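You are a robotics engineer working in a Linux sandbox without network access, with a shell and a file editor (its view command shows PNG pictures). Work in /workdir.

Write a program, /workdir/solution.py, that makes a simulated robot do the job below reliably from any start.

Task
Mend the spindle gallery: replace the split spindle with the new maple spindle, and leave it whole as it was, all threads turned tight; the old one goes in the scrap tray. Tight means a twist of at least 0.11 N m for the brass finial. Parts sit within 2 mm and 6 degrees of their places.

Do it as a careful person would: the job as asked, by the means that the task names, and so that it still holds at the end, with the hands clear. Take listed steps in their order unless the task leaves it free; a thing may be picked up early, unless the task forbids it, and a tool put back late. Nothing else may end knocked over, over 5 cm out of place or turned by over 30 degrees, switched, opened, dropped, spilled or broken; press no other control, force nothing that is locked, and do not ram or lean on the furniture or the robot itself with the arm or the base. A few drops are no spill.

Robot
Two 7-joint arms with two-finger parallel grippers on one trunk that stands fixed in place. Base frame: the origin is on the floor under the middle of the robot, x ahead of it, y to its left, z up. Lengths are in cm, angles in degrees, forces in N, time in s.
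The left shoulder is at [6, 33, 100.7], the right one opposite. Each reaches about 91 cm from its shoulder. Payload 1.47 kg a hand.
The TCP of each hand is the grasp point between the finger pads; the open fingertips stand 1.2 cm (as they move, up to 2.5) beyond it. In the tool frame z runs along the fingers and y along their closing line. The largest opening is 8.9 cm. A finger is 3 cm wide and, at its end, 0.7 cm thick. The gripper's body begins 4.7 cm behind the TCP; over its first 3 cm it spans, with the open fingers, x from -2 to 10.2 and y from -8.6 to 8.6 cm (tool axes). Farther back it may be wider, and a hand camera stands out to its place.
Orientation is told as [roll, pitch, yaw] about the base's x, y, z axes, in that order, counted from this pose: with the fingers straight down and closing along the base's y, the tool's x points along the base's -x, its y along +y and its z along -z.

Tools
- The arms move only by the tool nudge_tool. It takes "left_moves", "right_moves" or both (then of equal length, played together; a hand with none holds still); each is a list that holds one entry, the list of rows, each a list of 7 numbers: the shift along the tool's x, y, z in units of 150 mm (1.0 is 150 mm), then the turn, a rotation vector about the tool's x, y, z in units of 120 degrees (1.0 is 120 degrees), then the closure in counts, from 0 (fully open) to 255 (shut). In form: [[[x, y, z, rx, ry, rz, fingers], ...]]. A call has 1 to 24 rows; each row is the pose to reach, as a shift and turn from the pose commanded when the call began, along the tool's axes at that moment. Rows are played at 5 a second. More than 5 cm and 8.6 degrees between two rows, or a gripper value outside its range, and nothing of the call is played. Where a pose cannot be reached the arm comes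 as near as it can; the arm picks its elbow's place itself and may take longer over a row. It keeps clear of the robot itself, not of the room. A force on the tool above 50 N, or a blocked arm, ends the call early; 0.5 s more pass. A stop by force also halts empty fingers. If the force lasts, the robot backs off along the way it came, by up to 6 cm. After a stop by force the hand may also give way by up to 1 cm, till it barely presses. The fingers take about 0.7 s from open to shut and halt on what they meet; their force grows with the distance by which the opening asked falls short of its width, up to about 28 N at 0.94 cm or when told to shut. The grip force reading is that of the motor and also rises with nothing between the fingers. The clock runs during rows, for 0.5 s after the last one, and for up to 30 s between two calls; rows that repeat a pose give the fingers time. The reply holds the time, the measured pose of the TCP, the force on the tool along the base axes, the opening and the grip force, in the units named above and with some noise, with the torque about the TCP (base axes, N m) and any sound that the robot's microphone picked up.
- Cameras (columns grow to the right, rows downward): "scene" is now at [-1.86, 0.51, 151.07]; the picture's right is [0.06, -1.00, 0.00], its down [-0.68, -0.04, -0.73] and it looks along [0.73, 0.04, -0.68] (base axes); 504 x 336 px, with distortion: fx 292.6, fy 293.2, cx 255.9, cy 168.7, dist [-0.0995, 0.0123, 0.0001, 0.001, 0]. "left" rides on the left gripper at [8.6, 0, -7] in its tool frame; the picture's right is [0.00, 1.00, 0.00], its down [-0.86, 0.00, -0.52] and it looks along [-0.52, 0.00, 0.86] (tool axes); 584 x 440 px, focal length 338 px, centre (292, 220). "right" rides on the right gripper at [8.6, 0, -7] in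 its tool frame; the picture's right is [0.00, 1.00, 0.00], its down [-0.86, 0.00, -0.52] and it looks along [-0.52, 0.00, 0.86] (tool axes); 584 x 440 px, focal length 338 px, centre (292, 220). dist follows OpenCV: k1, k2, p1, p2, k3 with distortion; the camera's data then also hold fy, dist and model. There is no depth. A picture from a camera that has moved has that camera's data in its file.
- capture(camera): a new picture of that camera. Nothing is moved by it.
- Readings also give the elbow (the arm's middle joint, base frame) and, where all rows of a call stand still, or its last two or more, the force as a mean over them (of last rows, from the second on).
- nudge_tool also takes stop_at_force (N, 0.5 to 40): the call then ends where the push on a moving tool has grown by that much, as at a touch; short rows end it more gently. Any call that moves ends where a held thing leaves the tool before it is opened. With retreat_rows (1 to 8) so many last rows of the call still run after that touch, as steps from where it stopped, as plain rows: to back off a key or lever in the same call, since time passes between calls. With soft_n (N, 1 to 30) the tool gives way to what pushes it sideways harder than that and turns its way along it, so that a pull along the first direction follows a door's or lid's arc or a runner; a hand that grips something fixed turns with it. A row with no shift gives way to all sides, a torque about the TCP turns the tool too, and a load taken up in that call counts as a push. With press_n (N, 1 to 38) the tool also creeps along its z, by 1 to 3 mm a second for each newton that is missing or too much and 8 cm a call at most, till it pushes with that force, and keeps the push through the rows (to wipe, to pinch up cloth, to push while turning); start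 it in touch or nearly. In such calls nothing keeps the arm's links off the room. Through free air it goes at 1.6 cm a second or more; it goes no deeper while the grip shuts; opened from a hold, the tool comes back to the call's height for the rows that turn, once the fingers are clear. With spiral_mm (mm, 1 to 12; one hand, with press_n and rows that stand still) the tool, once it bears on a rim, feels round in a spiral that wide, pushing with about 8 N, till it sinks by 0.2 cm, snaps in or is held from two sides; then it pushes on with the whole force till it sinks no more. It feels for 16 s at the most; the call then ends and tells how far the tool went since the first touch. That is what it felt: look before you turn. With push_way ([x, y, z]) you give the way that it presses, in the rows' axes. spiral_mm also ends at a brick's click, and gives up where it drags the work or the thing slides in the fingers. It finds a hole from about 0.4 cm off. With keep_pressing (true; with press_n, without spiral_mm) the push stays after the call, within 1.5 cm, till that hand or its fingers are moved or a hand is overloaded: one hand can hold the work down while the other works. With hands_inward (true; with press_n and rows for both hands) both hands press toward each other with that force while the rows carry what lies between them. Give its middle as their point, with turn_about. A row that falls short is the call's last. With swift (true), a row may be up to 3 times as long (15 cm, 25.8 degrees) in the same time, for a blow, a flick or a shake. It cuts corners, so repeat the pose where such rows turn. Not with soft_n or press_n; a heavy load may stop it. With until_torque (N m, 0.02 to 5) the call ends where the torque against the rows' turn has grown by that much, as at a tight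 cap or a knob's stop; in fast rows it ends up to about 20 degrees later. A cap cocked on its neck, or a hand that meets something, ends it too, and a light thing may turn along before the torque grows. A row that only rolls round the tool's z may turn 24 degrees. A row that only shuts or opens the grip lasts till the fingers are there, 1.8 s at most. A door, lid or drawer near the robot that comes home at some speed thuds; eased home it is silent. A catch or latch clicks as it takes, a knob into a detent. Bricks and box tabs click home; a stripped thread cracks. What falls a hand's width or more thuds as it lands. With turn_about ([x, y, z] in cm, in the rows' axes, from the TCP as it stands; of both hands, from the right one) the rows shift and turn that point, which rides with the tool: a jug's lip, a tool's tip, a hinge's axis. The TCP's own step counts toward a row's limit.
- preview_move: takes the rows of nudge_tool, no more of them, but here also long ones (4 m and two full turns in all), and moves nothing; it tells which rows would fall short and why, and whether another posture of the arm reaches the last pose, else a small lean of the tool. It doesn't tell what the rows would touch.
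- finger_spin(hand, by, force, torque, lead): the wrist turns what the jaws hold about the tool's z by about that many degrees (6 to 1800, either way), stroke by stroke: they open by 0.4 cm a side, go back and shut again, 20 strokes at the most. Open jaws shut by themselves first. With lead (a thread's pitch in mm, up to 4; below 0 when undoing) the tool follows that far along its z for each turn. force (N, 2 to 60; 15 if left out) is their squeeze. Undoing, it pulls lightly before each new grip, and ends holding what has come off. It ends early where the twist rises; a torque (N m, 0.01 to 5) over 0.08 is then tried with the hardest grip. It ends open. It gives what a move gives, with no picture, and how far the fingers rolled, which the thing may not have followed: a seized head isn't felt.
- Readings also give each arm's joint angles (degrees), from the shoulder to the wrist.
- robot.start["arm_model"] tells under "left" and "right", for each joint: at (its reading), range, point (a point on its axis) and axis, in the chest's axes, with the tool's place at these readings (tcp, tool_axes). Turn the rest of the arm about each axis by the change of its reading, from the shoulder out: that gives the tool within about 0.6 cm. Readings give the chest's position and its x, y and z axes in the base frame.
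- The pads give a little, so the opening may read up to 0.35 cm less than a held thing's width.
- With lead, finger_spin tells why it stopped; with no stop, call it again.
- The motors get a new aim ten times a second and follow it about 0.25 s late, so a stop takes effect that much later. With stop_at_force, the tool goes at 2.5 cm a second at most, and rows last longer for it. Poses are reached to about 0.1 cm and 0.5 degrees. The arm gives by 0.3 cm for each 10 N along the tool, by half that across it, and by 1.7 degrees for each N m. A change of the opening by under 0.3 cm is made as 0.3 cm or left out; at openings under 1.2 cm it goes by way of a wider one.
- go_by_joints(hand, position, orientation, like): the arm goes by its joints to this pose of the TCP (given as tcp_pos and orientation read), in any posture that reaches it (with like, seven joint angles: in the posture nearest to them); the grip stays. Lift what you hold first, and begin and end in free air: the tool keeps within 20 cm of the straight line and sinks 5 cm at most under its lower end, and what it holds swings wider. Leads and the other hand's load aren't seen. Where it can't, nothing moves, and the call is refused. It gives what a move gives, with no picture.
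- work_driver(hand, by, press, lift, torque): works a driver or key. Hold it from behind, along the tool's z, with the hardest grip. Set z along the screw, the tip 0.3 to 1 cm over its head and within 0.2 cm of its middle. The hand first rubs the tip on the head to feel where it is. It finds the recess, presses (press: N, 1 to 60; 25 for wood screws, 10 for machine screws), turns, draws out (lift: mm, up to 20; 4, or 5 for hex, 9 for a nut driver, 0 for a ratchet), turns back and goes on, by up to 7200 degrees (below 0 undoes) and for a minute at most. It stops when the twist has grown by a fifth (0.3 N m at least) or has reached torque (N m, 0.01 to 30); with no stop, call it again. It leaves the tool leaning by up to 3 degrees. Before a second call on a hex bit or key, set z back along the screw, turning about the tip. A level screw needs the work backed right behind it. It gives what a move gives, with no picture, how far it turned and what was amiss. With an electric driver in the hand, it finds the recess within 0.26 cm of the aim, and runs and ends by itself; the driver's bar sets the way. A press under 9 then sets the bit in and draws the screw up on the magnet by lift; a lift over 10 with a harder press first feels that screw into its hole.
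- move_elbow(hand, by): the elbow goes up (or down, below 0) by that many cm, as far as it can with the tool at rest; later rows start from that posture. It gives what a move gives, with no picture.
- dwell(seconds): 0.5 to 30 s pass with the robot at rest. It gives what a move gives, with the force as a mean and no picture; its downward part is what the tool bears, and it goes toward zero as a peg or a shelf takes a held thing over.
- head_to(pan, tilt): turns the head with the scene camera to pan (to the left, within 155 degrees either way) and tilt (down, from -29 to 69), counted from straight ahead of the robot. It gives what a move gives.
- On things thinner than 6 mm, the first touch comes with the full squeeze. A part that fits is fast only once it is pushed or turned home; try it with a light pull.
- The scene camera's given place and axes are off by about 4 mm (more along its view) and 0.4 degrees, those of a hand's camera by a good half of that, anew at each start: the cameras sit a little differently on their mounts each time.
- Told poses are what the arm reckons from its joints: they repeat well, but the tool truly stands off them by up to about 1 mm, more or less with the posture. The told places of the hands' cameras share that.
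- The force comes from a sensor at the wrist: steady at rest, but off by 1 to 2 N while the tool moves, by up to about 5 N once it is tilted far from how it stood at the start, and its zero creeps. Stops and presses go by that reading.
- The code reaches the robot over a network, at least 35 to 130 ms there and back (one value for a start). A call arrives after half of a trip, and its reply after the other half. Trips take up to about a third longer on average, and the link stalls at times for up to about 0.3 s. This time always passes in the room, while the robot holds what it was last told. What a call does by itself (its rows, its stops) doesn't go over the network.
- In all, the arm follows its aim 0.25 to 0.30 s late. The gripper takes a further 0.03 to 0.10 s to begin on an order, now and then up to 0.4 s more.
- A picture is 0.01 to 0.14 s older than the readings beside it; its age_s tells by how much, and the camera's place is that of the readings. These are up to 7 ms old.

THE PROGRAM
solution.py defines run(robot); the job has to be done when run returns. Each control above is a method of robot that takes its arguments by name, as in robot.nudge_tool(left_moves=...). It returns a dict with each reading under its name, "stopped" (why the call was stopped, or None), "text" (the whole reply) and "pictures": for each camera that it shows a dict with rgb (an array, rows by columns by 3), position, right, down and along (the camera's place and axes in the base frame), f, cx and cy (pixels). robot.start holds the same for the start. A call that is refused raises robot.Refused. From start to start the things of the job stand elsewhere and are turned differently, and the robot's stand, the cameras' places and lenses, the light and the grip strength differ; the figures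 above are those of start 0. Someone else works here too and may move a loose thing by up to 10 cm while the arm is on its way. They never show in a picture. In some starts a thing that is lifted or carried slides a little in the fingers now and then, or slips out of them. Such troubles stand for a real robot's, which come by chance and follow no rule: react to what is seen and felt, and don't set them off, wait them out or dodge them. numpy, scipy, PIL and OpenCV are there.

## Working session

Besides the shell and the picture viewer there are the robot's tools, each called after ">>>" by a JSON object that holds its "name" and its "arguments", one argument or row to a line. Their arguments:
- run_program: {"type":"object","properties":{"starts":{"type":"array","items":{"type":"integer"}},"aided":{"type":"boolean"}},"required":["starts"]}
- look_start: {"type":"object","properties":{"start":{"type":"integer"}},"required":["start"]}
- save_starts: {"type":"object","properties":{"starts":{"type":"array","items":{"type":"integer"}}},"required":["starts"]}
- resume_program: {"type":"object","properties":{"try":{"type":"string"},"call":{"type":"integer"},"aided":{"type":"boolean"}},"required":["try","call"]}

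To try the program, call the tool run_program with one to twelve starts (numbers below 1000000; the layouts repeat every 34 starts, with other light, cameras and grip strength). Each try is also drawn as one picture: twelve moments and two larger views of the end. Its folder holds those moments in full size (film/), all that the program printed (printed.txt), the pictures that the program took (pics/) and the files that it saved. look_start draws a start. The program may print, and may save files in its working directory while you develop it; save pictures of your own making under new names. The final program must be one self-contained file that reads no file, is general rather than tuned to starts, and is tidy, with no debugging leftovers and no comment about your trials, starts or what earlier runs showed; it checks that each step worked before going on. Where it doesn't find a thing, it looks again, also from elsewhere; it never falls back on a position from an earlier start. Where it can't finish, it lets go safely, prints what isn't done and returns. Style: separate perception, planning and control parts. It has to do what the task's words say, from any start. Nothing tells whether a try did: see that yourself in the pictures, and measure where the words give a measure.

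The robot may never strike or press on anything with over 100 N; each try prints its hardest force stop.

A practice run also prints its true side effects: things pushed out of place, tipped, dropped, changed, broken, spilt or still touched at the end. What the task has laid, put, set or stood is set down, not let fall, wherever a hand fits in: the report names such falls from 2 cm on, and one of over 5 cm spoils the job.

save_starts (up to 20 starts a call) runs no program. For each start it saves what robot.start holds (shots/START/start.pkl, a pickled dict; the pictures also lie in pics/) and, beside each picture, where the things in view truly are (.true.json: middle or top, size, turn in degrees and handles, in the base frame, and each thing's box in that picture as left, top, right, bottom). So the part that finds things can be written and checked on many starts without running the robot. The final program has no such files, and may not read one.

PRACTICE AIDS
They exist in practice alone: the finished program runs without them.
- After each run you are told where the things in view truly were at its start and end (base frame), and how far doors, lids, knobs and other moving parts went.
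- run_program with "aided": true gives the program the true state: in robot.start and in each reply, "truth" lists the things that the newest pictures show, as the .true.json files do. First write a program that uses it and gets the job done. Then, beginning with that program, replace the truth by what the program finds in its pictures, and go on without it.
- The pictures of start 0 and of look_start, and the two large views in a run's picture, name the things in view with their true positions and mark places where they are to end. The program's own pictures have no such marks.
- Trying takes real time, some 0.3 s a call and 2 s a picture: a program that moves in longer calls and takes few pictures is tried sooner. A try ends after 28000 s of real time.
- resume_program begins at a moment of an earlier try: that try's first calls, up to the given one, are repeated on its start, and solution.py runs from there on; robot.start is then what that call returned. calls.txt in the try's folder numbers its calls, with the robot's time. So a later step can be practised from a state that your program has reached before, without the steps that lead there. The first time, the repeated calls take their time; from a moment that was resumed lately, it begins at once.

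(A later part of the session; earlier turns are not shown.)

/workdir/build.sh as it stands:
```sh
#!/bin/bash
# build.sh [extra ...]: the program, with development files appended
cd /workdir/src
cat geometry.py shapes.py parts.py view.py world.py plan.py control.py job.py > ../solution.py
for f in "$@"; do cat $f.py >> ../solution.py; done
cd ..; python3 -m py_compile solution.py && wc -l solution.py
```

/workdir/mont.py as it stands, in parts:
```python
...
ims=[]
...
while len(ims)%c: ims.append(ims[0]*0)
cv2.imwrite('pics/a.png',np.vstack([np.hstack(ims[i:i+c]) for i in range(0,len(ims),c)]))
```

>>> {"name": "run_program", "arguments": {
  "starts": [200,201,202,203,204,205,206,207,208,209,210,211]
}}

```text
start 200: the program ran to its end; ended at 1037 s after 778 calls; force stops 0; side effects: none; picture: runs/037_start200/film.png
truly, at the start (base frame, cm): maple spindle middle [60.0, 14.5, 86.1], turned -90.0 degrees; new maple spindle middle [57.0, 29.5, 85.1], turned -90.0 degrees; maple spindle middle [60.0, 6.0, 86.1], turned -90.0 degrees; maple spindle middle [60.0, 1.7, 86.1], turned -90.0 degrees; maple spindle middle [60.0, -2.5, 86.1], turned -90.0 degrees; gallery rail middle [60.0, 6.0, 90.3], turned -90.0 degrees; brass finial middle [60.0, 18.8, 92.7], turned -90.0 degrees; brass finial middle [60.0, -6.8, 92.7], turned -90.0 degrees; split spindle middle [60.0, 10.2, 86.1], turned -90.0 degrees; scrap tray top [57.0, -18.5, 80.4], turned -90.0 degrees; scrap tray middle [57.0, -18.5, 81.2], turned -90.0 degrees; lid middle [75.5, -20.5, 99.3], turned -110.0 degrees; gallery base middle [60.0, 6.0, 86.3], turned -90.0 degrees
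truly, at the end (base frame, cm): maple spindle middle [60.0, 14.6, 86.1], turned -90.0 degrees; new maple spindle middle [60.0, 10.3, 86.1], turned -90.0 degrees; maple spindle middle [60.0, 6.1, 86.1], turned -90.0 degrees; maple spindle middle [60.0, 1.8, 86.1], turned -90.0 degrees; maple spindle middle [59.9, -2.4, 86.1], turned -89.0 degrees; gallery rail middle [60.0, 6.1, 90.3], turned -90.0 degrees; brass finial middle [60.0, 18.9, 92.7], turned -119.0 degrees; brass finial middle [59.9, -6.7, 92.7], turned -112.0 degrees; split spindle middle [57.3, -17.7, 81.0], turned -91.0 degrees; scrap tray top [57.0, -18.5, 80.4], turned -90.0 degrees; scrap tray middle [57.0, -18.5, 81.2], turned -90.0 degrees; lid middle [75.5, -20.5, 99.3], turned -110.0 degrees
The gallery is mended, its finials are tight and the split spindle lies in the tray.

start 201: the program ran to its end; ended at 1044 s after 800 calls; force stops 0; side effects: none; picture: runs/037_start201/film.png
truly, at the start (base frame, cm): maple spindle middle [60.0, 9.5, 86.1], turned -90.0 degrees; new maple spindle middle [57.0, 24.5, 85.1], turned -90.0 degrees; maple spindle middle [60.0, 1.0, 86.1], turned -90.0 degrees; maple spindle middle [60.0, -3.3, 86.1], turned -90.0 degrees; maple spindle middle [60.0, -7.5, 86.1], turned -90.0 degrees; gallery rail middle [60.0, 1.0, 90.3], turned -90.0 degrees; brass finial middle [60.0, 13.8, 92.7], turned -90.0 degrees; brass finial middle [60.0, -11.8, 92.7], turned -90.0 degrees; split spindle middle [60.0, 5.2, 86.1], turned -90.0 degrees; scrap tray top [57.0, -23.5, 80.4], turned -90.0 degrees; scrap tray middle [57.0, -23.5, 81.2], turned -90.0 degrees; gallery base middle [60.0, 1.0, 86.3], turned -90.0 degrees; lid middle [75.5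, -25.5, 99.3], turned -110.0 degrees
truly, at the end (base frame, cm): maple spindle middle [60.1, 9.5, 86.1], turned -90.0 degrees; new maple spindle middle [60.0, 5.3, 86.1], turned -91.0 degrees; maple spindle middle [60.0, 1.1, 86.1], turned -90.0 degrees; maple spindle middle [60.0, -3.2, 86.1], turned -90.0 degrees; maple spindle middle [60.0, -7.5, 86.1], turned -90.0 degrees; gallery rail middle [60.0, 1.1, 90.3], turned -90.0 degrees; brass finial middle [60.1, 13.9, 92.7], turned -120.0 degrees; brass finial middle [59.9, -11.7, 92.7], turned -120.0 degrees; split spindle middle [57.1, -23.4, 81.1], turned 90.0 degrees; scrap tray top [57.0, -23.5, 80.4], turned -90.0 degrees; scrap tray middle [57.0, -23.5, 81.2], turned -90.0 degrees; lid middle [75.5, -25.5, 99.3], turned -110.0 degrees; honey dye bottle middle [75.5, -25.5, 89.9], turned -110.0 degrees; dyed maple slat middle [76.0, 55.5, 82.8], turned -90.0 degrees
The gallery is mended, its finials are tight and the split spindle lies in the tray.

start 202: the program ran to its end; ended at 1199 s after 846 calls; force stops 0; side effects: none; picture: runs/037_start202/film.png
truly, at the start (base frame, cm): maple spindle middle [65.0, 14.5, 86.1], turned -90.0 degrees; new maple spindle middle [62.0, 29.5, 85.1], turned -90.0 degrees; maple spindle middle [65.0, 6.0, 86.1], turned -90.0 degrees; maple spindle middle [65.0, 1.7, 86.1], turned -90.0 degrees; maple spindle middle [65.0, -2.5, 86.1], turned -90.0 degrees; gallery rail middle [65.0, 6.0, 90.3], turned -90.0 degrees; brass finial middle [65.0, 18.8, 92.7], turned -90.0 degrees; brass finial middle [65.0, -6.8, 92.7], turned -90.0 degrees; split spindle middle [65.0, 10.2, 86.1], turned -90.0 degrees; scrap tray top [62.0,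 -18.5, 80.4], turned -90.0 degrees; gallery base middle [65.0, 6.0, 86.3], turned -90.0 degrees; scrap tray middle [62.0, -18.5, 81.2], turned -90.0 degrees
truly, at the end (base frame, cm): maple spindle middle [65.0, 14.4, 86.1], turned -90.0 degrees; new maple spindle middle [65.1, 10.2, 86.1], turned -164.0 degrees; maple spindle middle [65.1, 5.9, 86.1], turned -90.0 degrees; maple spindle middle [65.1, 1.7, 86.1], turned -90.0 degrees; maple spindle middle [65.1, -2.6, 86.1], turned -90.0 degrees; gallery rail middle [65.0, 5.9, 90.3], turned -90.0 degrees; brass finial middle [65.0, 18.7, 92.7], turned -118.0 degrees; brass finial middle [65.1, -6.9, 92.7], turned 107.0 degrees; split spindle middle [62.4, -18.7, 81.1], turned -90.0 degrees; scrap tray top [62.1, -18.9, 80.4], turned -88.0 degrees; scrap tray middle [62.1, -18.9, 81.2], turned -88.0 degrees
With the new spindle: stopped in row 12 (left hand): the held thing left the tool. Trying again.
The gallery is mended, its finials are tight and the split spindle lies in the tray.

start 203: the program ran to its end; ended at 1067 s after 758 calls; force stops 0; side effects: none; picture: runs/037_start203/film.png
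truly, at the start (base frame, cm): maple spindle middle [65.0, 14.5, 86.1], turned -90.0 degrees; new maple spindle middle [62.0, 29.5, 85.1], turned -90.0 degrees; maple spindle middle [65.0, 6.0, 86.1], turned -90.0 degrees; maple spindle middle [65.0, 1.7, 86.1], turned -90.0 degrees; maple spindle middle [65.0, -2.5, 86.1], turned -90.0 degrees; gallery rail middle [65.0, 6.0, 90.3], turned -90.0 degrees; brass finial middle [65.0, 18.8, 92.7], turned -90.0 degrees; brass finial middle [65.0, -6.8, 92.7], turned -90.0 degrees; split spindle middle [65.0, 10.2, 86.1], turned -90.0 degrees; scrap tray top [62.0, -18.5, 80.4], turned -90.0 degrees; scrap tray middle [62.0, -18.5, 81.2], turned -90.0 degrees
truly, at the end (base frame, cm): maple spindle middle [65.1, 14.5, 86.1], turned -90.0 degrees; new maple spindle middle [65.1, 10.3, 86.1], turned -91.0 degrees; maple spindle middle [65.0, 6.0, 86.1], turned -90.0 degrees; maple spindle middle [65.0, 1.8, 86.1], turned -90.0 degrees; maple spindle middle [65.0, -2.5, 86.1], turned -91.0 degrees; gallery rail middle [65.0, 6.0, 90.3], turned -90.0 degrees; brass finial middle [65.1, 18.8, 92.7], turned -119.0 degrees; brass finial middle [64.9, -6.8, 92.7], turned -118.0 degrees; split spindle middle [62.1, -18.3, 81.1], turned -90.0 degrees; scrap tray top [62.0, -18.5, 80.4], turned -90.0 degrees; scrap tray middle [62.0, -18.5, 81.2], turned -90.0 degrees
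The gallery is mended, its finials are tight and the split spindle lies in the tray.

start 204: the program ran to its end; ended at 1418 s after 923 calls; force stops 0; side effects: none; picture: runs/037_start204/film.png
truly, at the start (base frame, cm): maple spindle middle [70.0, 19.5, 86.1], turned -90.0 degrees; new maple spindle middle [67.0, 34.5, 85.1], turned -90.0 degrees; maple spindle middle [70.0, 11.0, 86.1], turned -90.0 degrees; maple spindle middle [70.0, 6.8, 86.1], turned -90.0 degrees; maple spindle middle [70.0, 2.5, 86.1], turned -90.0 degrees; gallery rail middle [70.0, 11.0, 90.3], turned -90.0 degrees; brass finial middle [70.0, 23.8, 92.7], turned -90.0 degrees; brass finial middle [70.0, -1.8, 92.7], turned -90.0 degrees; split spindle middle [70.0, 15.3, 86.1], turned -90.0 degrees; scrap tray top [67.0, -13.5, 80.4], turned -90.0 degrees; scrap tray middle [67.0, -13.5, 81.2], turned -90.0 degrees
truly, at the end (base frame, cm): maple spindle middle [69.9, 19.4, 86.1], turned -91.0 degrees; new maple spindle middle [69.9, 15.1, 86.1], turned -91.0 degrees; maple spindle middle [69.9, 10.9, 86.1], turned -91.0 degrees; maple spindle middle [69.9, 6.6, 86.1], turned -90.0 degrees; maple spindle middle [69.9, 2.4, 86.1], turned -90.0 degrees; gallery rail middle [70.0, 10.8, 90.3], turned -90.0 degrees; brass finial middle [69.9, 23.7, 92.7], turned -120.0 degrees; brass finial middle [69.9, -1.9, 92.7], turned -122.0 degrees; split spindle middle [67.3, -13.6, 81.1], turned 91.0 degrees; scrap tray top [67.0, -13.5, 80.4], turned -90.0 degrees
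With the left finial: the left finial is not where it was. Trying again.
The gallery is mended, its finials are tight and the split spindle lies in the tray.

start 205: the program ran to its end; ended at 1087 s after 787 calls; force stops 0; side effects: none; picture: runs/037_start205/film.png
truly, at the start (base frame, cm): maple spindle middle [65.0, 4.5, 86.1], turned -90.0 degrees; new maple spindle middle [62.0, 19.5, 85.1], turned -90.0 degrees; maple spindle middle [65.0, -4.0, 86.1], turned -90.0 degrees; maple spindle middle [65.0, -8.3, 86.1], turned -90.0 degrees; maple spindle middle [65.0, -12.5, 86.1], turned -90.0 degrees; gallery rail middle [65.0, -4.0, 90.3], turned -90.0 degrees; brass finial middle [65.0, 8.8, 92.7], turned -90.0 degrees; brass finial middle [65.0, -16.8, 92.7], turned -90.0 degrees; split spindle middle [65.0, 0.2, 86.1], turned -90.0 degrees; scrap tray top [62.0, -28.5, 80.4], turned -90.0 degrees
truly, at the end (base frame, cm): maple spindle middle [65.0, 4.5, 86.1], turned -89.0 degrees; new maple spindle middle [64.9, 0.2, 86.1], turned -90.0 degrees; maple spindle middle [64.9, -4.0, 86.1], turned -90.0 degrees; maple spindle middle [64.9, -8.2, 86.1], turned -90.0 degrees; maple spindle middle [64.9, -12.5, 86.1], turned -92.0 degrees; gallery rail middle [64.9, -4.0, 90.3], turned -90.0 degrees; brass finial middle [65.0, 8.8, 92.7], turned -119.0 degrees; brass finial middle [64.9, -16.8, 92.7], turned -120.0 degrees; split spindle middle [61.9, -28.6, 81.1], turned -89.0 degrees; scrap tray top [62.0, -28.5, 80.4], turned -90.0 degrees; scrap tray middle [62.0, -28.5, 81.2], turned -90.0 degrees; lid middle [80.5, -30.5, 99.3], turned -110.0 degrees; end rail middle [60.5, 78.5, 87.4], turned 90.0 degrees
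With the rail: the rail is not where it was. Trying again.
The gallery is mended, its finials are tight and the split spindle lies in the tray.

start 206: the program ran to its end; ended at 1143 s after 817 calls; force stops 0; side effects: none; picture: runs/037_start206/film.png
truly, at the start (base frame, cm): maple spindle middle [55.0, 19.5, 86.1], turned -90.0 degrees; new maple spindle middle [52.0, 34.5, 85.1], turned -90.0 degrees; maple spindle middle [55.0, 11.0, 86.1], turned -90.0 degrees; maple spindle middle [55.0, 6.7, 86.1], turned -90.0 degrees; maple spindle middle [55.0, 2.5, 86.1], turned -90.0 degrees; gallery rail middle [55.0, 11.0, 90.3], turned -90.0 degrees; brass finial middle [55.0, 23.8, 92.7], turned -90.0 degrees; brass finial middle [55.0, -1.8, 92.7], turned -90.0 degrees; split spindle middle [55.0, 15.2, 86.1], turned -90.0 degrees; scrap tray top [52.0, -13.5, 80.4], turned -90.0 degrees; lid middle [70.5, -15.5, 99.3], turned -110.0 degrees; scrap tray middle [52.0, -13.5, 81.2], turned -90.0 degrees; gallery base middle [55.0, 11.0, 86.3], turned -90.0 degrees; honey dye bottle middle [70.5, -15.5, 89.9], turned -110.0 degrees
truly, at the end (base frame, cm): maple spindle middle [55.1, 19.5, 86.1], turned -91.0 degrees; new maple spindle middle [55.0, 15.2, 86.1], turned -91.0 degrees; maple spindle middle [55.0, 11.0, 86.1], turned -91.0 degrees; maple spindle middle [55.0, 6.7, 86.1], turned -90.0 degrees; maple spindle middle [55.0, 2.5, 86.1], turned -90.0 degrees; gallery rail middle [55.0, 11.0, 90.3], turned -90.0 degrees; brass finial middle [55.1, 23.8, 92.7], turned -120.0 degrees; brass finial middle [54.9, -1.8, 92.7], turned -121.0 degrees; split spindle middle [52.1, -12.5, 81.0], turned -89.0 degrees; scrap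 tray top [52.0, -13.5, 80.4], turned -90.0 degrees; lid middle [70.5, -15.5, 99.3], turned -110.0 degrees; scrap tray middle [52.0, -13.5, 81.2], turned -90.0 degrees; dyed maple slat middle [71.0, 65.5, 82.8], turned -90.0 degrees
With the rail: stopped in row 24 (left hand): the held thing left the tool. Trying again.
The gallery is mended, its finials are tight and the split spindle lies in the tray.

start 207: the program ran to its end; ended at 1111 s after 784 calls; force stops 0; side effects: none; picture: runs/037_start207/film.png
truly, at the start (base frame, cm): maple spindle middle [65.0, 9.5, 86.1], turned -90.0 degrees; new maple spindle middle [62.0, 24.5, 85.1], turned -90.0 degrees; maple spindle middle [65.0, 1.0, 86.1], turned -90.0 degrees; maple spindle middle [65.0, -3.2, 86.1], turned -90.0 degrees; maple spindle middle [65.0, -7.5, 86.1], turned -90.0 degrees; gallery rail middle [65.0, 1.0, 90.3], turned -90.0 degrees; brass finial middle [65.0, 13.8, 92.7], turned -90.0 degrees; brass finial middle [65.0, -11.8, 92.7], turned -90.0 degrees; split spindle middle [65.0, 5.3, 86.1], turned -90.0 degrees; scrap tray top [62.0, -23.5, 80.4], turned -90.0 degrees; scrap tray middle [62.0, -23.5, 81.2], turned -90.0 degrees; gallery base middle [65.0, 1.0, 86.3], turned -90.0 degrees
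truly, at the end (base frame, cm): maple spindle middle [65.1, 9.5, 86.1], turned -90.0 degrees; new maple spindle middle [65.0, 5.3, 86.1], turned -92.0 degrees; maple spindle middle [65.0, 1.1, 86.1], turned -90.0 degrees; maple spindle middle [65.0, -3.2, 86.1], turned -90.0 degrees; maple spindle middle [65.0, -7.4, 86.1], turned -90.0 degrees; gallery rail middle [65.1, 1.1, 90.3], turned -90.0 degrees; brass finial middle [65.1, 13.9, 92.7], turned -133.0 degrees; brass finial middle [65.0, -11.7, 92.7], turned -118.0 degrees; split spindle middle [62.1, -23.6, 81.1], turned -90.0 degrees; scrap tray top [62.0, -23.5, 80.4], turned -90.0 degrees; scrap tray middle [62.0, -23.5, 81.2], turned -90.0 degrees; lid middle [80.5, -25.5, 99.3], turned -110.0 degrees
The gallery is mended, its finials are tight and the split spindle lies in the tray.

start 208: the program ran to its end; ended at 1530 s after 1206 calls; force stops 0; side effects: none; picture: runs/037_start208/film.png
truly, at the start (base frame, cm): maple spindle middle [65.0, 19.5, 86.1], turned -90.0 degrees; new maple spindle middle [62.0, 34.5, 85.1], turned -90.0 degrees; maple spindle middle [65.0, 11.0, 86.1], turned -90.0 degrees; maple spindle middle [65.0, 6.7, 86.1], turned -90.0 degrees; maple spindle middle [65.0, 2.5, 86.1], turned -90.0 degrees; gallery rail middle [65.0, 11.0, 90.3], turned -90.0 degrees; brass finial middle [65.0, 23.8, 92.7], turned -90.0 degrees; brass finial middle [65.0, -1.8, 92.7], turned -90.0 degrees; split spindle middle [65.0, 15.2, 86.1], turned -90.0 degrees; scrap tray top [62.0, -13.5, 80.4], turned -90.0 degrees; scrap tray middle [62.0, -13.5, 81.2], turned -90.0 degrees; lid middle [80.5, -15.5, 99.3], turned -110.0 degrees
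truly, at the end (base frame, cm): maple spindle middle [65.0, 19.6, 86.1], turned -90.0 degrees; new maple spindle middle [65.0, 15.3, 86.1], turned -89.0 degrees; maple spindle middle [65.0, 11.1, 86.1], turned -90.0 degrees; maple spindle middle [65.0, 6.8, 86.1], turned -90.0 degrees; maple spindle middle [65.0, 2.6, 86.1], turned -89.0 degrees; gallery rail middle [65.0, 11.1, 90.3], turned -90.0 degrees; brass finial middle [65.0, 23.9, 92.7], turned -118.0 degrees; brass finial middle [53.0, -6.1, 81.7], turned 144.0 degrees; split spindle middle [62.7, -14.3, 81.1], turned 91.0 degrees; scrap tray top [62.2, -13.5, 80.4], turned -90.0 degrees
With the right finial: the right finial is not where it was. Trying again.
With the right finial: stopped in row 2 (right hand): the force on the tool changed by as much as was asked. Trying again.
With the right finial: stopped in row 2 (right hand): the force on the tool changed by as much as was asked. Trying again.
Stopped: the right finial could not be brought to its place. Not done: screw both finials on tight; check the whole.

start 209: the program ran to its end; ended at 1472 s after 1051 calls; force stops 0; side effects: none; picture: runs/037_start209/film.png
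truly, at the start (base frame, cm): maple spindle middle [70.0, 24.5, 86.1], turned -90.0 degrees; new maple spindle middle [67.0, 39.5, 85.1], turned -90.0 degrees; maple spindle middle [70.0, 16.0, 86.1], turned -90.0 degrees; maple spindle middle [70.0, 11.7, 86.1], turned -90.0 degrees; maple spindle middle [70.0, 7.5, 86.1], turned -90.0 degrees; gallery rail middle [70.0, 16.0, 90.3], turned -90.0 degrees; brass finial middle [70.0, 28.8, 92.7], turned -90.0 degrees; brass finial middle [70.0, 3.2, 92.7], turned -90.0 degrees; split spindle middle [70.0, 20.2, 86.1], turned -90.0 degrees; scrap tray top [67.0, -8.5, 80.4], turned -90.0 degrees; scrap tray middle [67.0, -8.5, 81.2], turned -90.0 degrees
truly, at the end (base frame, cm): maple spindle middle [70.1, 24.3, 86.1], turned -78.0 degrees; new maple spindle middle [70.1, 20.1, 86.1], turned -87.0 degrees; maple spindle middle [70.1, 15.9, 86.1], turned -90.0 degrees; maple spindle middle [70.1, 11.6, 86.1], turned -84.0 degrees; maple spindle middle [70.1, 7.4, 86.1], turned -90.0 degrees; gallery rail middle [70.0, 15.9, 90.3], turned -90.0 degrees; brass finial middle [70.1, 28.7, 92.7], turned -104.0 degrees; brass finial middle [70.1, 3.1, 92.7], turned -32.0 degrees; split spindle middle [67.3, -8.9, 81.1], turned 90.0 degrees; scrap tray top [67.0, -8.5, 80.4], turned -90.0 degrees
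With the left finial: it sticks. Trying again.
With the left finial: it sticks. Trying again.
The gallery is mended, its finials are tight and the split spindle lies in the tray.

start 210: the program ran to its end; ended at 1112 s after 768 calls; force stops 0; side effects: none; picture: runs/037_start210/film.png
truly, at the start (base frame, cm): maple spindle middle [60.0, 14.5, 86.1], turned -90.0 degrees; new maple spindle middle [57.0, 29.5, 85.1], turned -90.0 degrees; maple spindle middle [60.0, 6.0, 86.1], turned -90.0 degrees; maple spindle middle [60.0, 1.8, 86.1], turned -90.0 degrees; maple spindle middle [60.0, -2.5, 86.1], turned -90.0 degrees; gallery rail middle [60.0, 6.0, 90.3], turned -90.0 degrees; brass finial middle [60.0, 18.8, 92.7], turned -90.0 degrees; brass finial middle [60.0, -6.8, 92.7], turned -90.0 degrees; split spindle middle [60.0, 10.3, 86.1], turned -90.0 degrees; scrap tray top [57.0, -18.5, 80.4], turned -90.0 degrees; gallery base middle [60.0, 6.0, 86.3], turned -90.0 degrees; scrap tray middle [57.0, -18.5, 81.2], turned -90.0 degrees; lid middle [75.5, -20.5, 99.3], turned -110.0 degrees; sanding block middle [73.5, 16.0, 81.5], turned -82.0 degrees
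truly, at the end (base frame, cm): maple spindle middle [60.0, 14.6, 86.1], turned -90.0 degrees; new maple spindle middle [60.0, 10.3, 86.1], turned -90.0 degrees; maple spindle middle [59.9, 6.1, 86.1], turned -91.0 degrees; maple spindle middle [59.9, 1.9, 86.1], turned -90.0 degrees; maple spindle middle [59.9, -2.4, 86.1], turned -90.0 degrees; gallery rail middle [60.0, 6.1, 90.3], turned -90.0 degrees; brass finial middle [60.0, 18.9, 92.7], turned -118.0 degrees; brass finial middle [59.9, -6.7, 92.7], turned -119.0 degrees; split spindle middle [57.2, -17.7, 81.1], turned -91.0 degrees; scrap tray top [57.0, -18.5, 80.4], turned -90.0 degrees; scrap tray middle [57.0, -18.5, 81.2], turned -90.0 degrees; lid middle [75.5, -20.5, 99.3], turned -110.0 degrees
The gallery is mended, its finials are tight and the split spindle lies in the tray.

start 211: the program ran to its end; ended at 1143 s after 825 calls; force stops 0; side effects: none; picture: runs/037_start211/film.png
truly, at the start (base frame, cm): maple spindle middle [60.0, 9.5, 86.1], turned -90.0 degrees; new maple spindle middle [57.0, 24.5, 85.1], turned -90.0 degrees; maple spindle middle [60.0, 1.0, 86.1], turned -90.0 degrees; maple spindle middle [60.0, -3.3, 86.1], turned -90.0 degrees; maple spindle middle [60.0, -7.5, 86.1], turned -90.0 degrees; gallery rail middle [60.0, 1.0, 90.3], turned -90.0 degrees; brass finial middle [60.0, 13.8, 92.7], turned -90.0 degrees; brass finial middle [60.0, -11.8, 92.7], turned -90.0 degrees; split spindle middle [60.0, 5.2, 86.1], turned -90.0 degrees; scrap tray top [57.0, -23.5, 80.4], turned -90.0 degrees; scrap tray middle [57.0, -23.5, 81.2], turned -90.0 degrees; gallery base middle [60.0, 1.0, 86.3], turned -90.0 degrees; lid middle [75.5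, -25.5, 99.3], turned -110.0 degrees
truly, at the end (base frame, cm): maple spindle middle [60.0, 9.5, 86.1], turned -90.0 degrees; new maple spindle middle [60.0, 5.2, 86.1], turned -3.0 degrees; maple spindle middle [60.0, 1.0, 86.1], turned -90.0 degrees; maple spindle middle [60.0, -3.2, 86.1], turned -90.0 degrees; maple spindle middle [60.0, -7.5, 86.1], turned -90.0 degrees; gallery rail middle [60.1, 1.0, 90.3], turned -90.0 degrees; brass finial middle [60.0, 13.8, 92.7], turned -134.0 degrees; brass finial middle [60.0, -11.8, 92.7], turned -120.0 degrees; split spindle middle [57.3, -23.3, 81.1], turned 90.0 degrees; scrap tray top [57.0, -23.5, 80.4], turned -90.0 degrees; scrap tray middle [57.0, -23.5, 81.2], turned -90.0 degrees; lid middle [75.5, -25.5, 99.3], turned -110.0 degrees; honey dye bottle middle [75.5, -25.5, 89.9], turned -110.0 degrees; dyed maple slat middle [76.0, 55.5, 82.8], turned -90.0 degrees
With the new spindle: stopped in row 9 (left hand): the held thing left the tool. Trying again.
The gallery is mended, its finials are tight and the split spindle lies in the tray.
```

```bash
cd /workdir && cp solution.py banked_037.py && ls runs/037_start208 runs/037_start208/pics | head -30; wc -l runs/037_start208/calls.txt; sed -n 1,5p runs/037_start208/calls.txt | cut -c1-250; grep -n -i "capture" runs/037_start208/calls.txt | cut -c1-60 | tr '\n' ';' | cut -c1-6000
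```

```text
runs/037_start208:
calls.txt
film
film.png
pics
printed.txt
solution.py

runs/037_start208/pics:
000_left.json
000_left.png
000_right.json
000_right.png
000_scene.json
000_scene.png
006_scene.json
006_scene.png
010_left.json
010_left.png
016_left.json
016_left.png
019_left.json
019_left.png
023_left.json
023_left.png
028_left.json
028_left.png
036_right.json
036_right.png
041_right.json
1206 runs/037_start208/calls.txt
1 3.4 s go_by_joints
2 4.5 s dwell
3 8.1 s go_by_joints
4 9.2 s dwell
5 9.3 s capture
5:5 9.3 s capture;9:9 14.3 s capture;13:13 20.3 s capture;16:16 24.0 s capture;19:19 27.7 s capture;23:23 36.0 s capture;30:30 44.7 s capture;34:34 50.6 s capture;37:37 54.4 s capture;40:40 58.1 s capture;45:45 68.8 s capture;142:142 279.4 s capture;149:149 295.2 s capture;168:168 311.9 s capture;176:176 325.3 s capture;226:226 415.5 s capture;232:232 429.1 s capture;252:252 447.6 s capture;258:258 457.4 s capture;278:278 476.6 s capture;285:285 492.1 s capture;305:305 509.0 s capture;312:312 520.1 s capture;322:322 531.1 s capture;330:330 544.0 s capture;354:354 568.3 s capture;357:357 570.9 s capture;362:362 589.4 s capture;369:369 596.9 s capture;382:382 608.5 s capture;387:387 614.9 s capture;392:392 619.6 s capture;435:435 662.8 s capture;440:440 670.8 s capture;445:445 685.5 s capture;452:452 692.0 s capture;468:468 706.1 s capture;475:475 718.4 s capture;551:551 795.2 s capture;558:558 809.1 s capture;565:565 816.1 s capture;574:574 824.2 s capture;580:580 834.8 s capture;687:687 1005.4 s capture;694:694 1024.9 s capture;701:701 1036.7 s capture;704:704 1039.0 s capture;709:709 1058.0 s capture;718:718 1072.9 s capture;721:721 1075.2 s capture;726:726 1094.9 s capture;735:735 1109.8 s capture;738:738 1112.2 s capture;743:743 1130.4 s capture;747:747 1134.7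 s capture;756:756 1142.6 s capture;761:761 1147.9 s capture;781:781 1165.6 s capture;784:784 1166.8 s capture;788:788 1171.2 s capture;797:797 1179.2 s capture;801:801 1181.2 s capture;820:820 1198.0 s capture;824:824 1200.1 s capture;827:827 1203.6 s capture;836:836 1212.3 s capture;840:840 1214.4 s capture;860:860 1232.5 s capture;864:864 1234.7 s capture;869:869 1239.9 s capture;881:881 1250.8 s capture;885:885 1252.9 s capture;904:904 1269.6 s capture;907:907 1270.9 s capture;910:910 1274.3 s capture;923:923 1285.8 s capture;927:927 1287.9 s capture;946:946 1305.2 s capture;949:949 1306.7 s capture;956:956 1313.6 s capture;968:968 1324.2 s capture;972:972 1326.2 s capture;992:992 1344.4 s capture;995:995 1345.7 s capture;1002:1002 1352.6 s capture;1015:1015 1364.1 s capture;1019:1019 1366.1 s capture;1038:1038 1383.3 s capture;1042:1042 1385.5 s capture;1047:1047 1390.7 s capture;1056:1056 1398.5 s capture;1060:1060 1400.6 s capture;1079:1079 1417.9 s capture;1083:1083 1420.0 s capture;1086:1086 1423.5 s capture;1095:1095 1431.5 s capture;1099:1099 1433.6 s capture;1118:1118 1451.2 s capture;1122:1122 1453.6 s capture;1125:1125 1457.1 s capture;1134:1134 1465.1 s capture;1138:1138 1467.2 s capture;1158:1158 1485.3 s capture;1162:1162 1487.4 s capture;1169:1169 1494.3 s capture;1179:1179 1503.0 s capture;1183:1183 1505.0 s capture;1203:1203 1522.9 s capture;
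```

View /workdir/runs/037_start208/film.png

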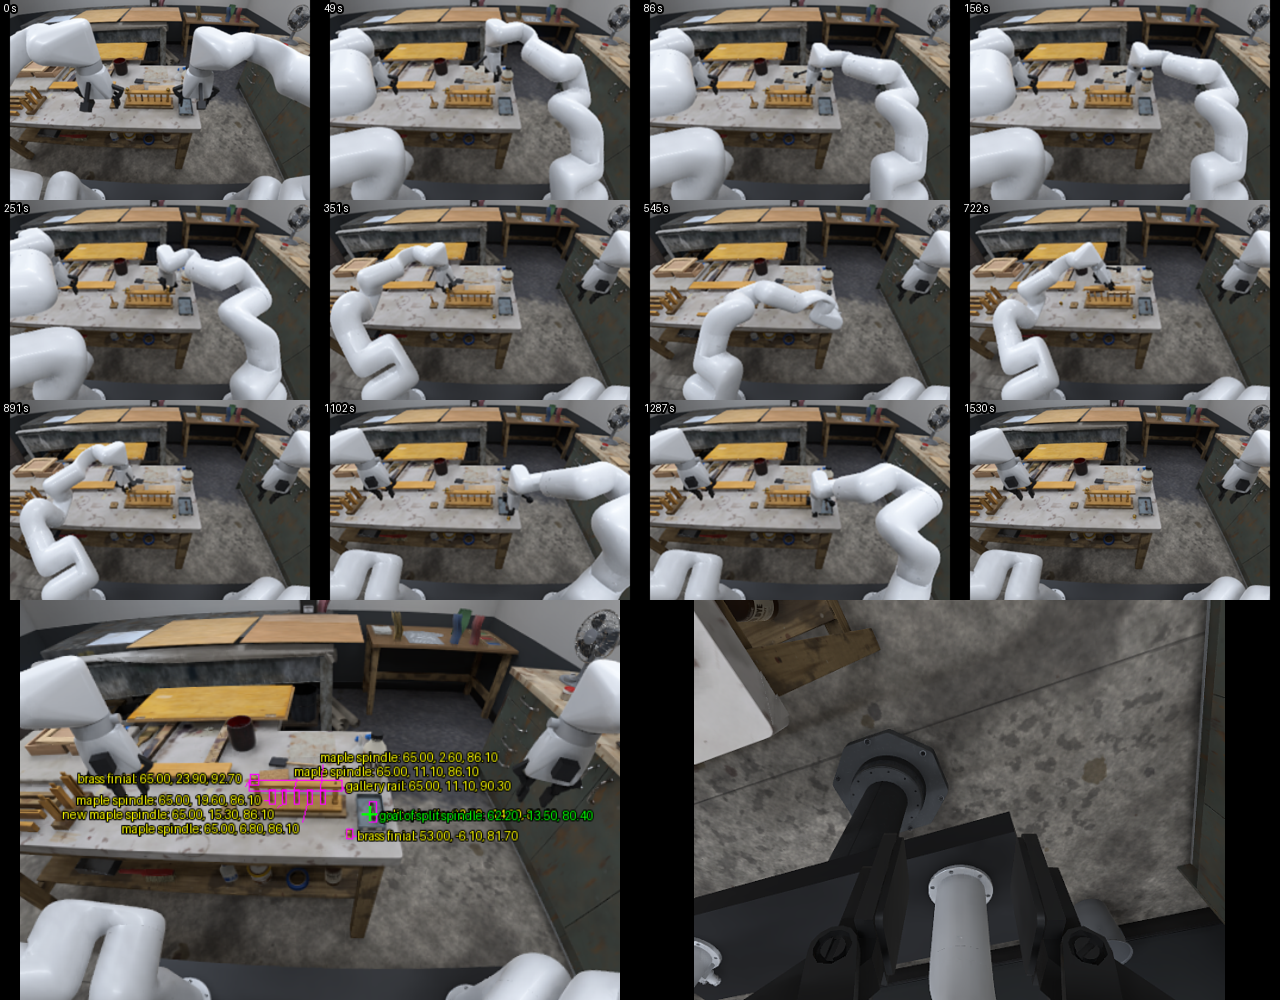

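```bash
cd /workdir && cat mont.py | head -30; ls runs/037_start208/pics | grep png | awk -F_ '$1+0>680' | tr '\n' ' '; cat > sh.py <<'E'
"""sh.py RUNDIR n n n ... -> pics/a.png montage of the run's own pictures"""
import sys,glob,cv2,numpy as np
d=sys.argv[1]; ims=[]
for n in sys.argv[2:]:
    f=glob.glob('runs/%s/pics/%03d_*.png'%(d,int(n)))[0]; im=cv2.resize(cv2.imread(f),(438,330),interpolation=cv2.INTER_AREA)
    cv2.putText(im,n,(5,20),0,0.7,(0,255,0),2); ims.append(im)
while len(ims)%3: ims.append(0*ims[0])
cv2.imwrite('pics/a.png',np.vstack([np.hstack(ims[i:i+3]) for i in range(0,len(ims),3)]))
E
python3 sh.py 037_start208 688 695 702 705 710 719 722 727 736 739 744 748
```

```text
import cv2,glob,numpy as np,sys
d=sys.argv[1]; sel=sys.argv[2:] 
fs=sorted(f for f in glob.glob(d+'/pics/*.png') if '000_' not in f)
if sel: fs=[fs[int(i)] for i in sel]
ims=[]
for f in fs:
    im=cv2.resize(cv2.imread(f),(584,440)); cv2.putText(im,f.split('/')[-1],(5,20),0,0.6,(0,0,255),2); ims.append(im)
c=2 if len(ims)<=4 else 3
while len(ims)%c: ims.append(ims[0]*0)
cv2.imwrite('pics/a.png',np.vstack([np.hstack(ims[i:i+c]) for i in range(0,len(ims),c)]))
1005_right.png 1008_right.png 1015_right.png 1027_right.png 1031_right.png 1051_right.png 1054_right.png 1061_right.png 1075_right.png 1079_right.png 1098_right.png 1102_right.png 1107_right.png 1116_right.png 1120_right.png 1139_right.png 1143_right.png 1146_right.png 1156_right.png 1160_right.png 1179_right.png 1183_right.png 1186_right.png 1195_right.png 1199_right.png 1219_right.png 1223_right.png 1230_right.png 1241_right.png 1245_right.png 1265_right.png 741_left.png 748_right.png 755_right.png 758_right.png 764_right.png 773_right.png 776_right.png 781_right.png 791_right.png 794_right.png 799_right.png 803_right.png 812_right.png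 817_right.png 838_right.png 841_right.png 845_right.png 854_right.png 858_right.png 877_right.png 881_right.png 884_right.png 893_right.png 897_right.png 918_right.png 922_right.png 927_right.png 939_right.png 943_right.png 962_right.png 965_right.png 968_right.png 981_right.png 986_right.png Traceback (most recent call last):
  File "/workdir/sh.py", line 5, in <module>
    f=glob.glob('runs/%s/pics/%03d_*.png'%(d,int(n)))[0]; im=cv2.resize(cv2.imread(f),(438,330),interpolation=cv2.INTER_AREA)
      ~~~~~~~~~~~~~~~~~~~~~~~~~~~~~~~~~~~~~~~~~~~~~~~^^^
IndexError: list index out of range
```

View /workdir/pics/a.png

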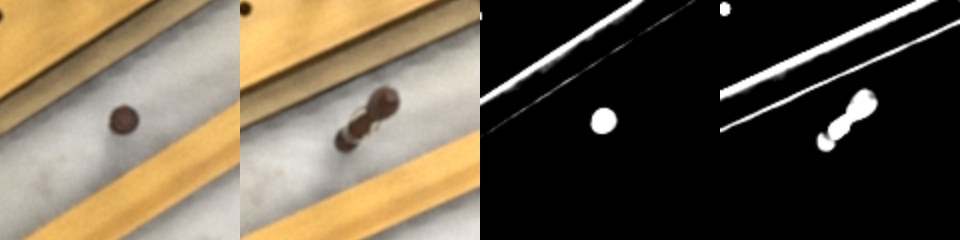

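```bash
cd /workdir && python3 sh.py 037_start208 748 755 758 764 773 776 781 791 794 799 803 812
```

```text
(no output)
```

View /workdir/pics/a.png

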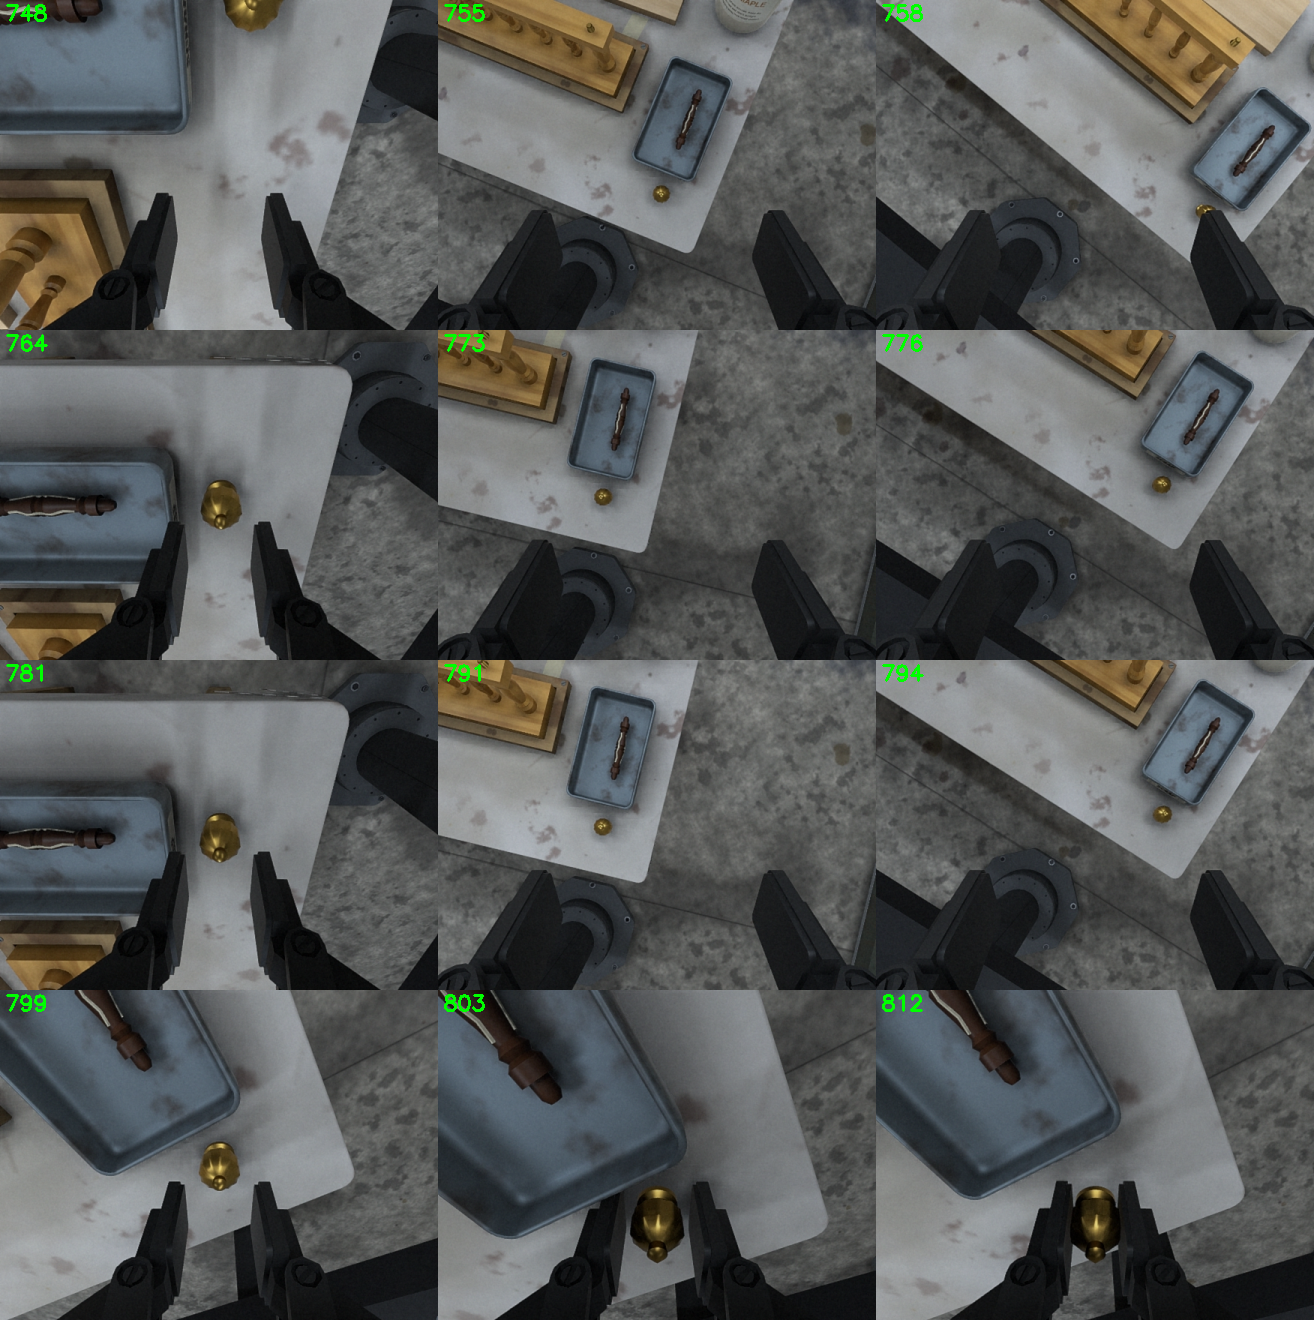

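```bash
cd /workdir && python3 sh.py 037_start208 817 838 841 845 854 858 877 881 884 893 897 918
```

```text
(no output)
```

View /workdir/pics/a.png

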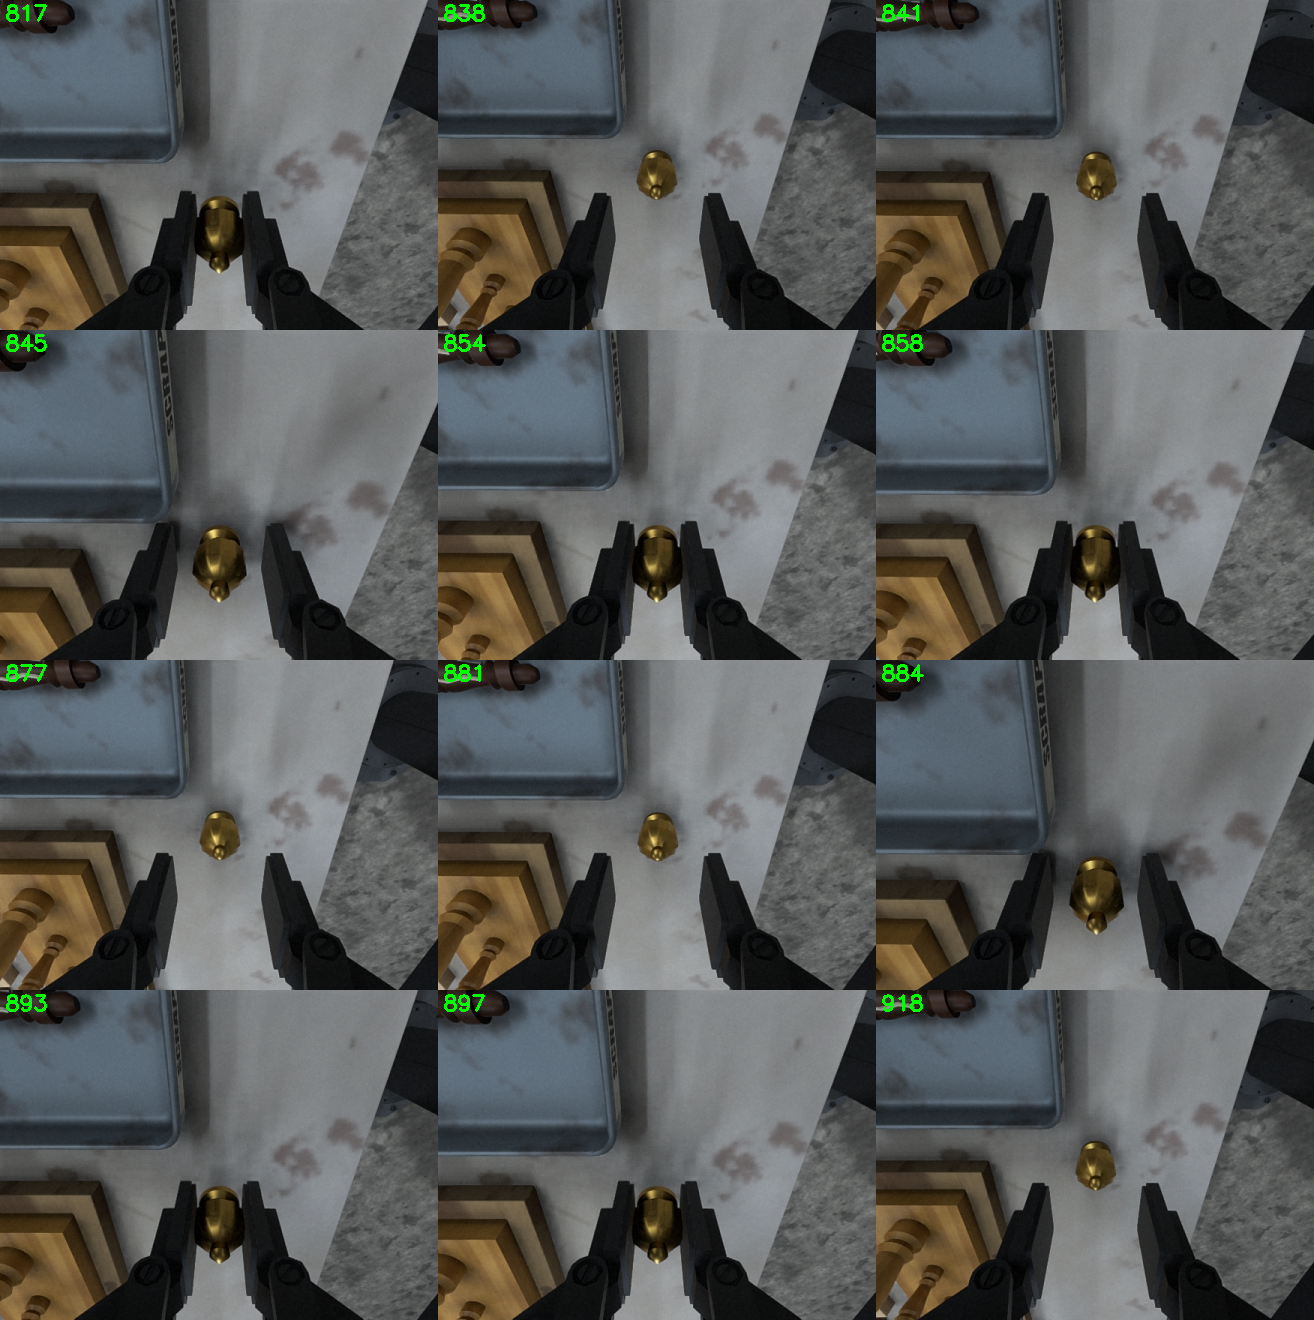

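```bash
cd /workdir && awk '$1>600 && $1<760' runs/036_start149/trace.txt | grep -v "  pic" | cut -c1-170 | head -60; ./build.sh log
```

```text
 603  927 BRING trial 3
 606  930 DROP left finial [12.82  3.35 14.94]
 607  931   let go [61.62 23.82 94.86] lost
 609  934 BRING left finial parking lost
 617  943   seek left finial 14 mark 0.80 [11.49 15.26  1.15] err [ 0.01  0.13 -0.1 ] tilt 127/126
 617  943 TRUE (array([11.4, 15.4,  1.2]), 126, -158.0) (array([-17.2,  12. ,   1.8]), 0, -105.0)
 617  943 grasp left finial Bench None
 617  943 grasp left finial Bench None
 617  943 grasp left finial Bench ('left', '[49.71 22.52 82.55] y177 l0.0', np.float64(4.2))
 622  968   match left finial mark 0.57 moved [-0.02 -0.03  0.01] err [-0.01  0.1  -0.1 ] tilt 127/126
 625  972   match left finial mark 0.82 moved [ 0.48 -0.06  0.5 ] err [0.47 0.04 0.4 ] tilt 129/126
 635  981   hold left finial [-0.09  0.04  0.12] err [0.46 0.03 0.32] tilt 129/126
 635  981 set_down [63.04 43.99 81.03] [63.   45.06 82.92] y270 l-39.1
 640  990   hold left finial [ 0.12 -0.15 -0.06] err [-0.07  0.76 -0.1 ] tilt 91/87
 652 1001   let go [63.11 44.   81.73] loose
 655 1004   match left finial mark 0.77 moved [ 0.03 -0.4   0.28] err [-0.07  0.58  0.21] tilt 91/90
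 655 1004 grasp left finial Bench None
 655 1004 grasp left finial Bench None
 655 1004 grasp left finial Bench ('left', '[63.13 43.6  82.89] y268 l0.0', np.float64(4.2))
 659 1009   match left finial mark 0.73 moved [-0.02 -0.35  0.  ] err [-0.09  0.23  0.21] tilt 91/90
 663 1013   match left finial mark 0.73 moved [ 0.02 -0.    0.01] err [-0.07  0.23  0.21] tilt 91/90
 672 1021   hold left finial [ 0.1  -0.05 -0.02] err [-0.01  0.28  0.22] tilt 92/90
 672 1021 set_down [63.04 43.99 81.03] [63.09 43.94 82.64] y270 l-1.8
 676 1023   hold left finial [-0.08  0.01  0.1 ] err [-0.08  0.2   0.18] tilt 91/88
 691 1036   let go [63.09 44.04 81.27] loose
 694 1039   match left finial mark 0.60 moved [-0.05 -0.19  0.01] err [-0.07  0.03 -0.06] tilt 90/90
 694 1039 grasp left finial Bench None
 694 1039 grasp left finial Bench None
 694 1039 grasp left finial Bench ('left', '[63.04 43.85 82.63] y268 l0.0', np.float64(4.2))
 698 1043   match left finial mark 0.59 moved [ 0.01 -0.02  0.  ] err [-0.06  0.01 -0.05] tilt 90/90
 703 1048   match left finial mark 0.79 moved [-0.    0.23  0.26] err [-0.06  0.23  0.2 ] tilt 93/90
 712 1056   hold left finial [ 0.05 -0.08 -0.11] err [-0.01  0.26  0.25] tilt 92/90
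 712 1056 set_down [63.04 43.99 81.03] [63.12 43.99 82.64] y270 l-1.9
 716 1058   hold left finial [-0.08  0.01  0.06] err [-0.02  0.22  0.14] tilt 91/88
 730 1070   let go [63.09 44.04 81.26] loose
 733 1073   match left finial mark 0.59 moved [-0.01 -0.22  0.01] err [-0.03  0.01 -0.06] tilt 90/90
 733 1073 grasp left finial Bench None
 733 1073 grasp left finial Bench None
 733 1073 grasp left finial Bench ('left', '[63.07 43.83 82.63] y268 l0.0', np.float64(4.2))
 737 1076   match left finial mark 0.59 moved [ 0.02 -0.    0.01] err [-0.01  0.01 -0.05] tilt 90/90
 741 1080   match left finial mark 0.79 moved [-0.03  0.22  0.25] err [-0.04  0.23  0.19] tilt 93/90
 750 1088   hold left finial [ 0.06 -0.06 -0.02] err [-0.06  0.22  0.2 ] tilt 92/90
 750 1088 set_down [63.04 43.99 81.03] [63.1  43.98 82.64] y270 l-2.0
 754 1090   hold left finial [-0.1   0.01  0.1 ] err [-0.01  0.16  0.1 ] tilt 91/89
1857 solution.py
```

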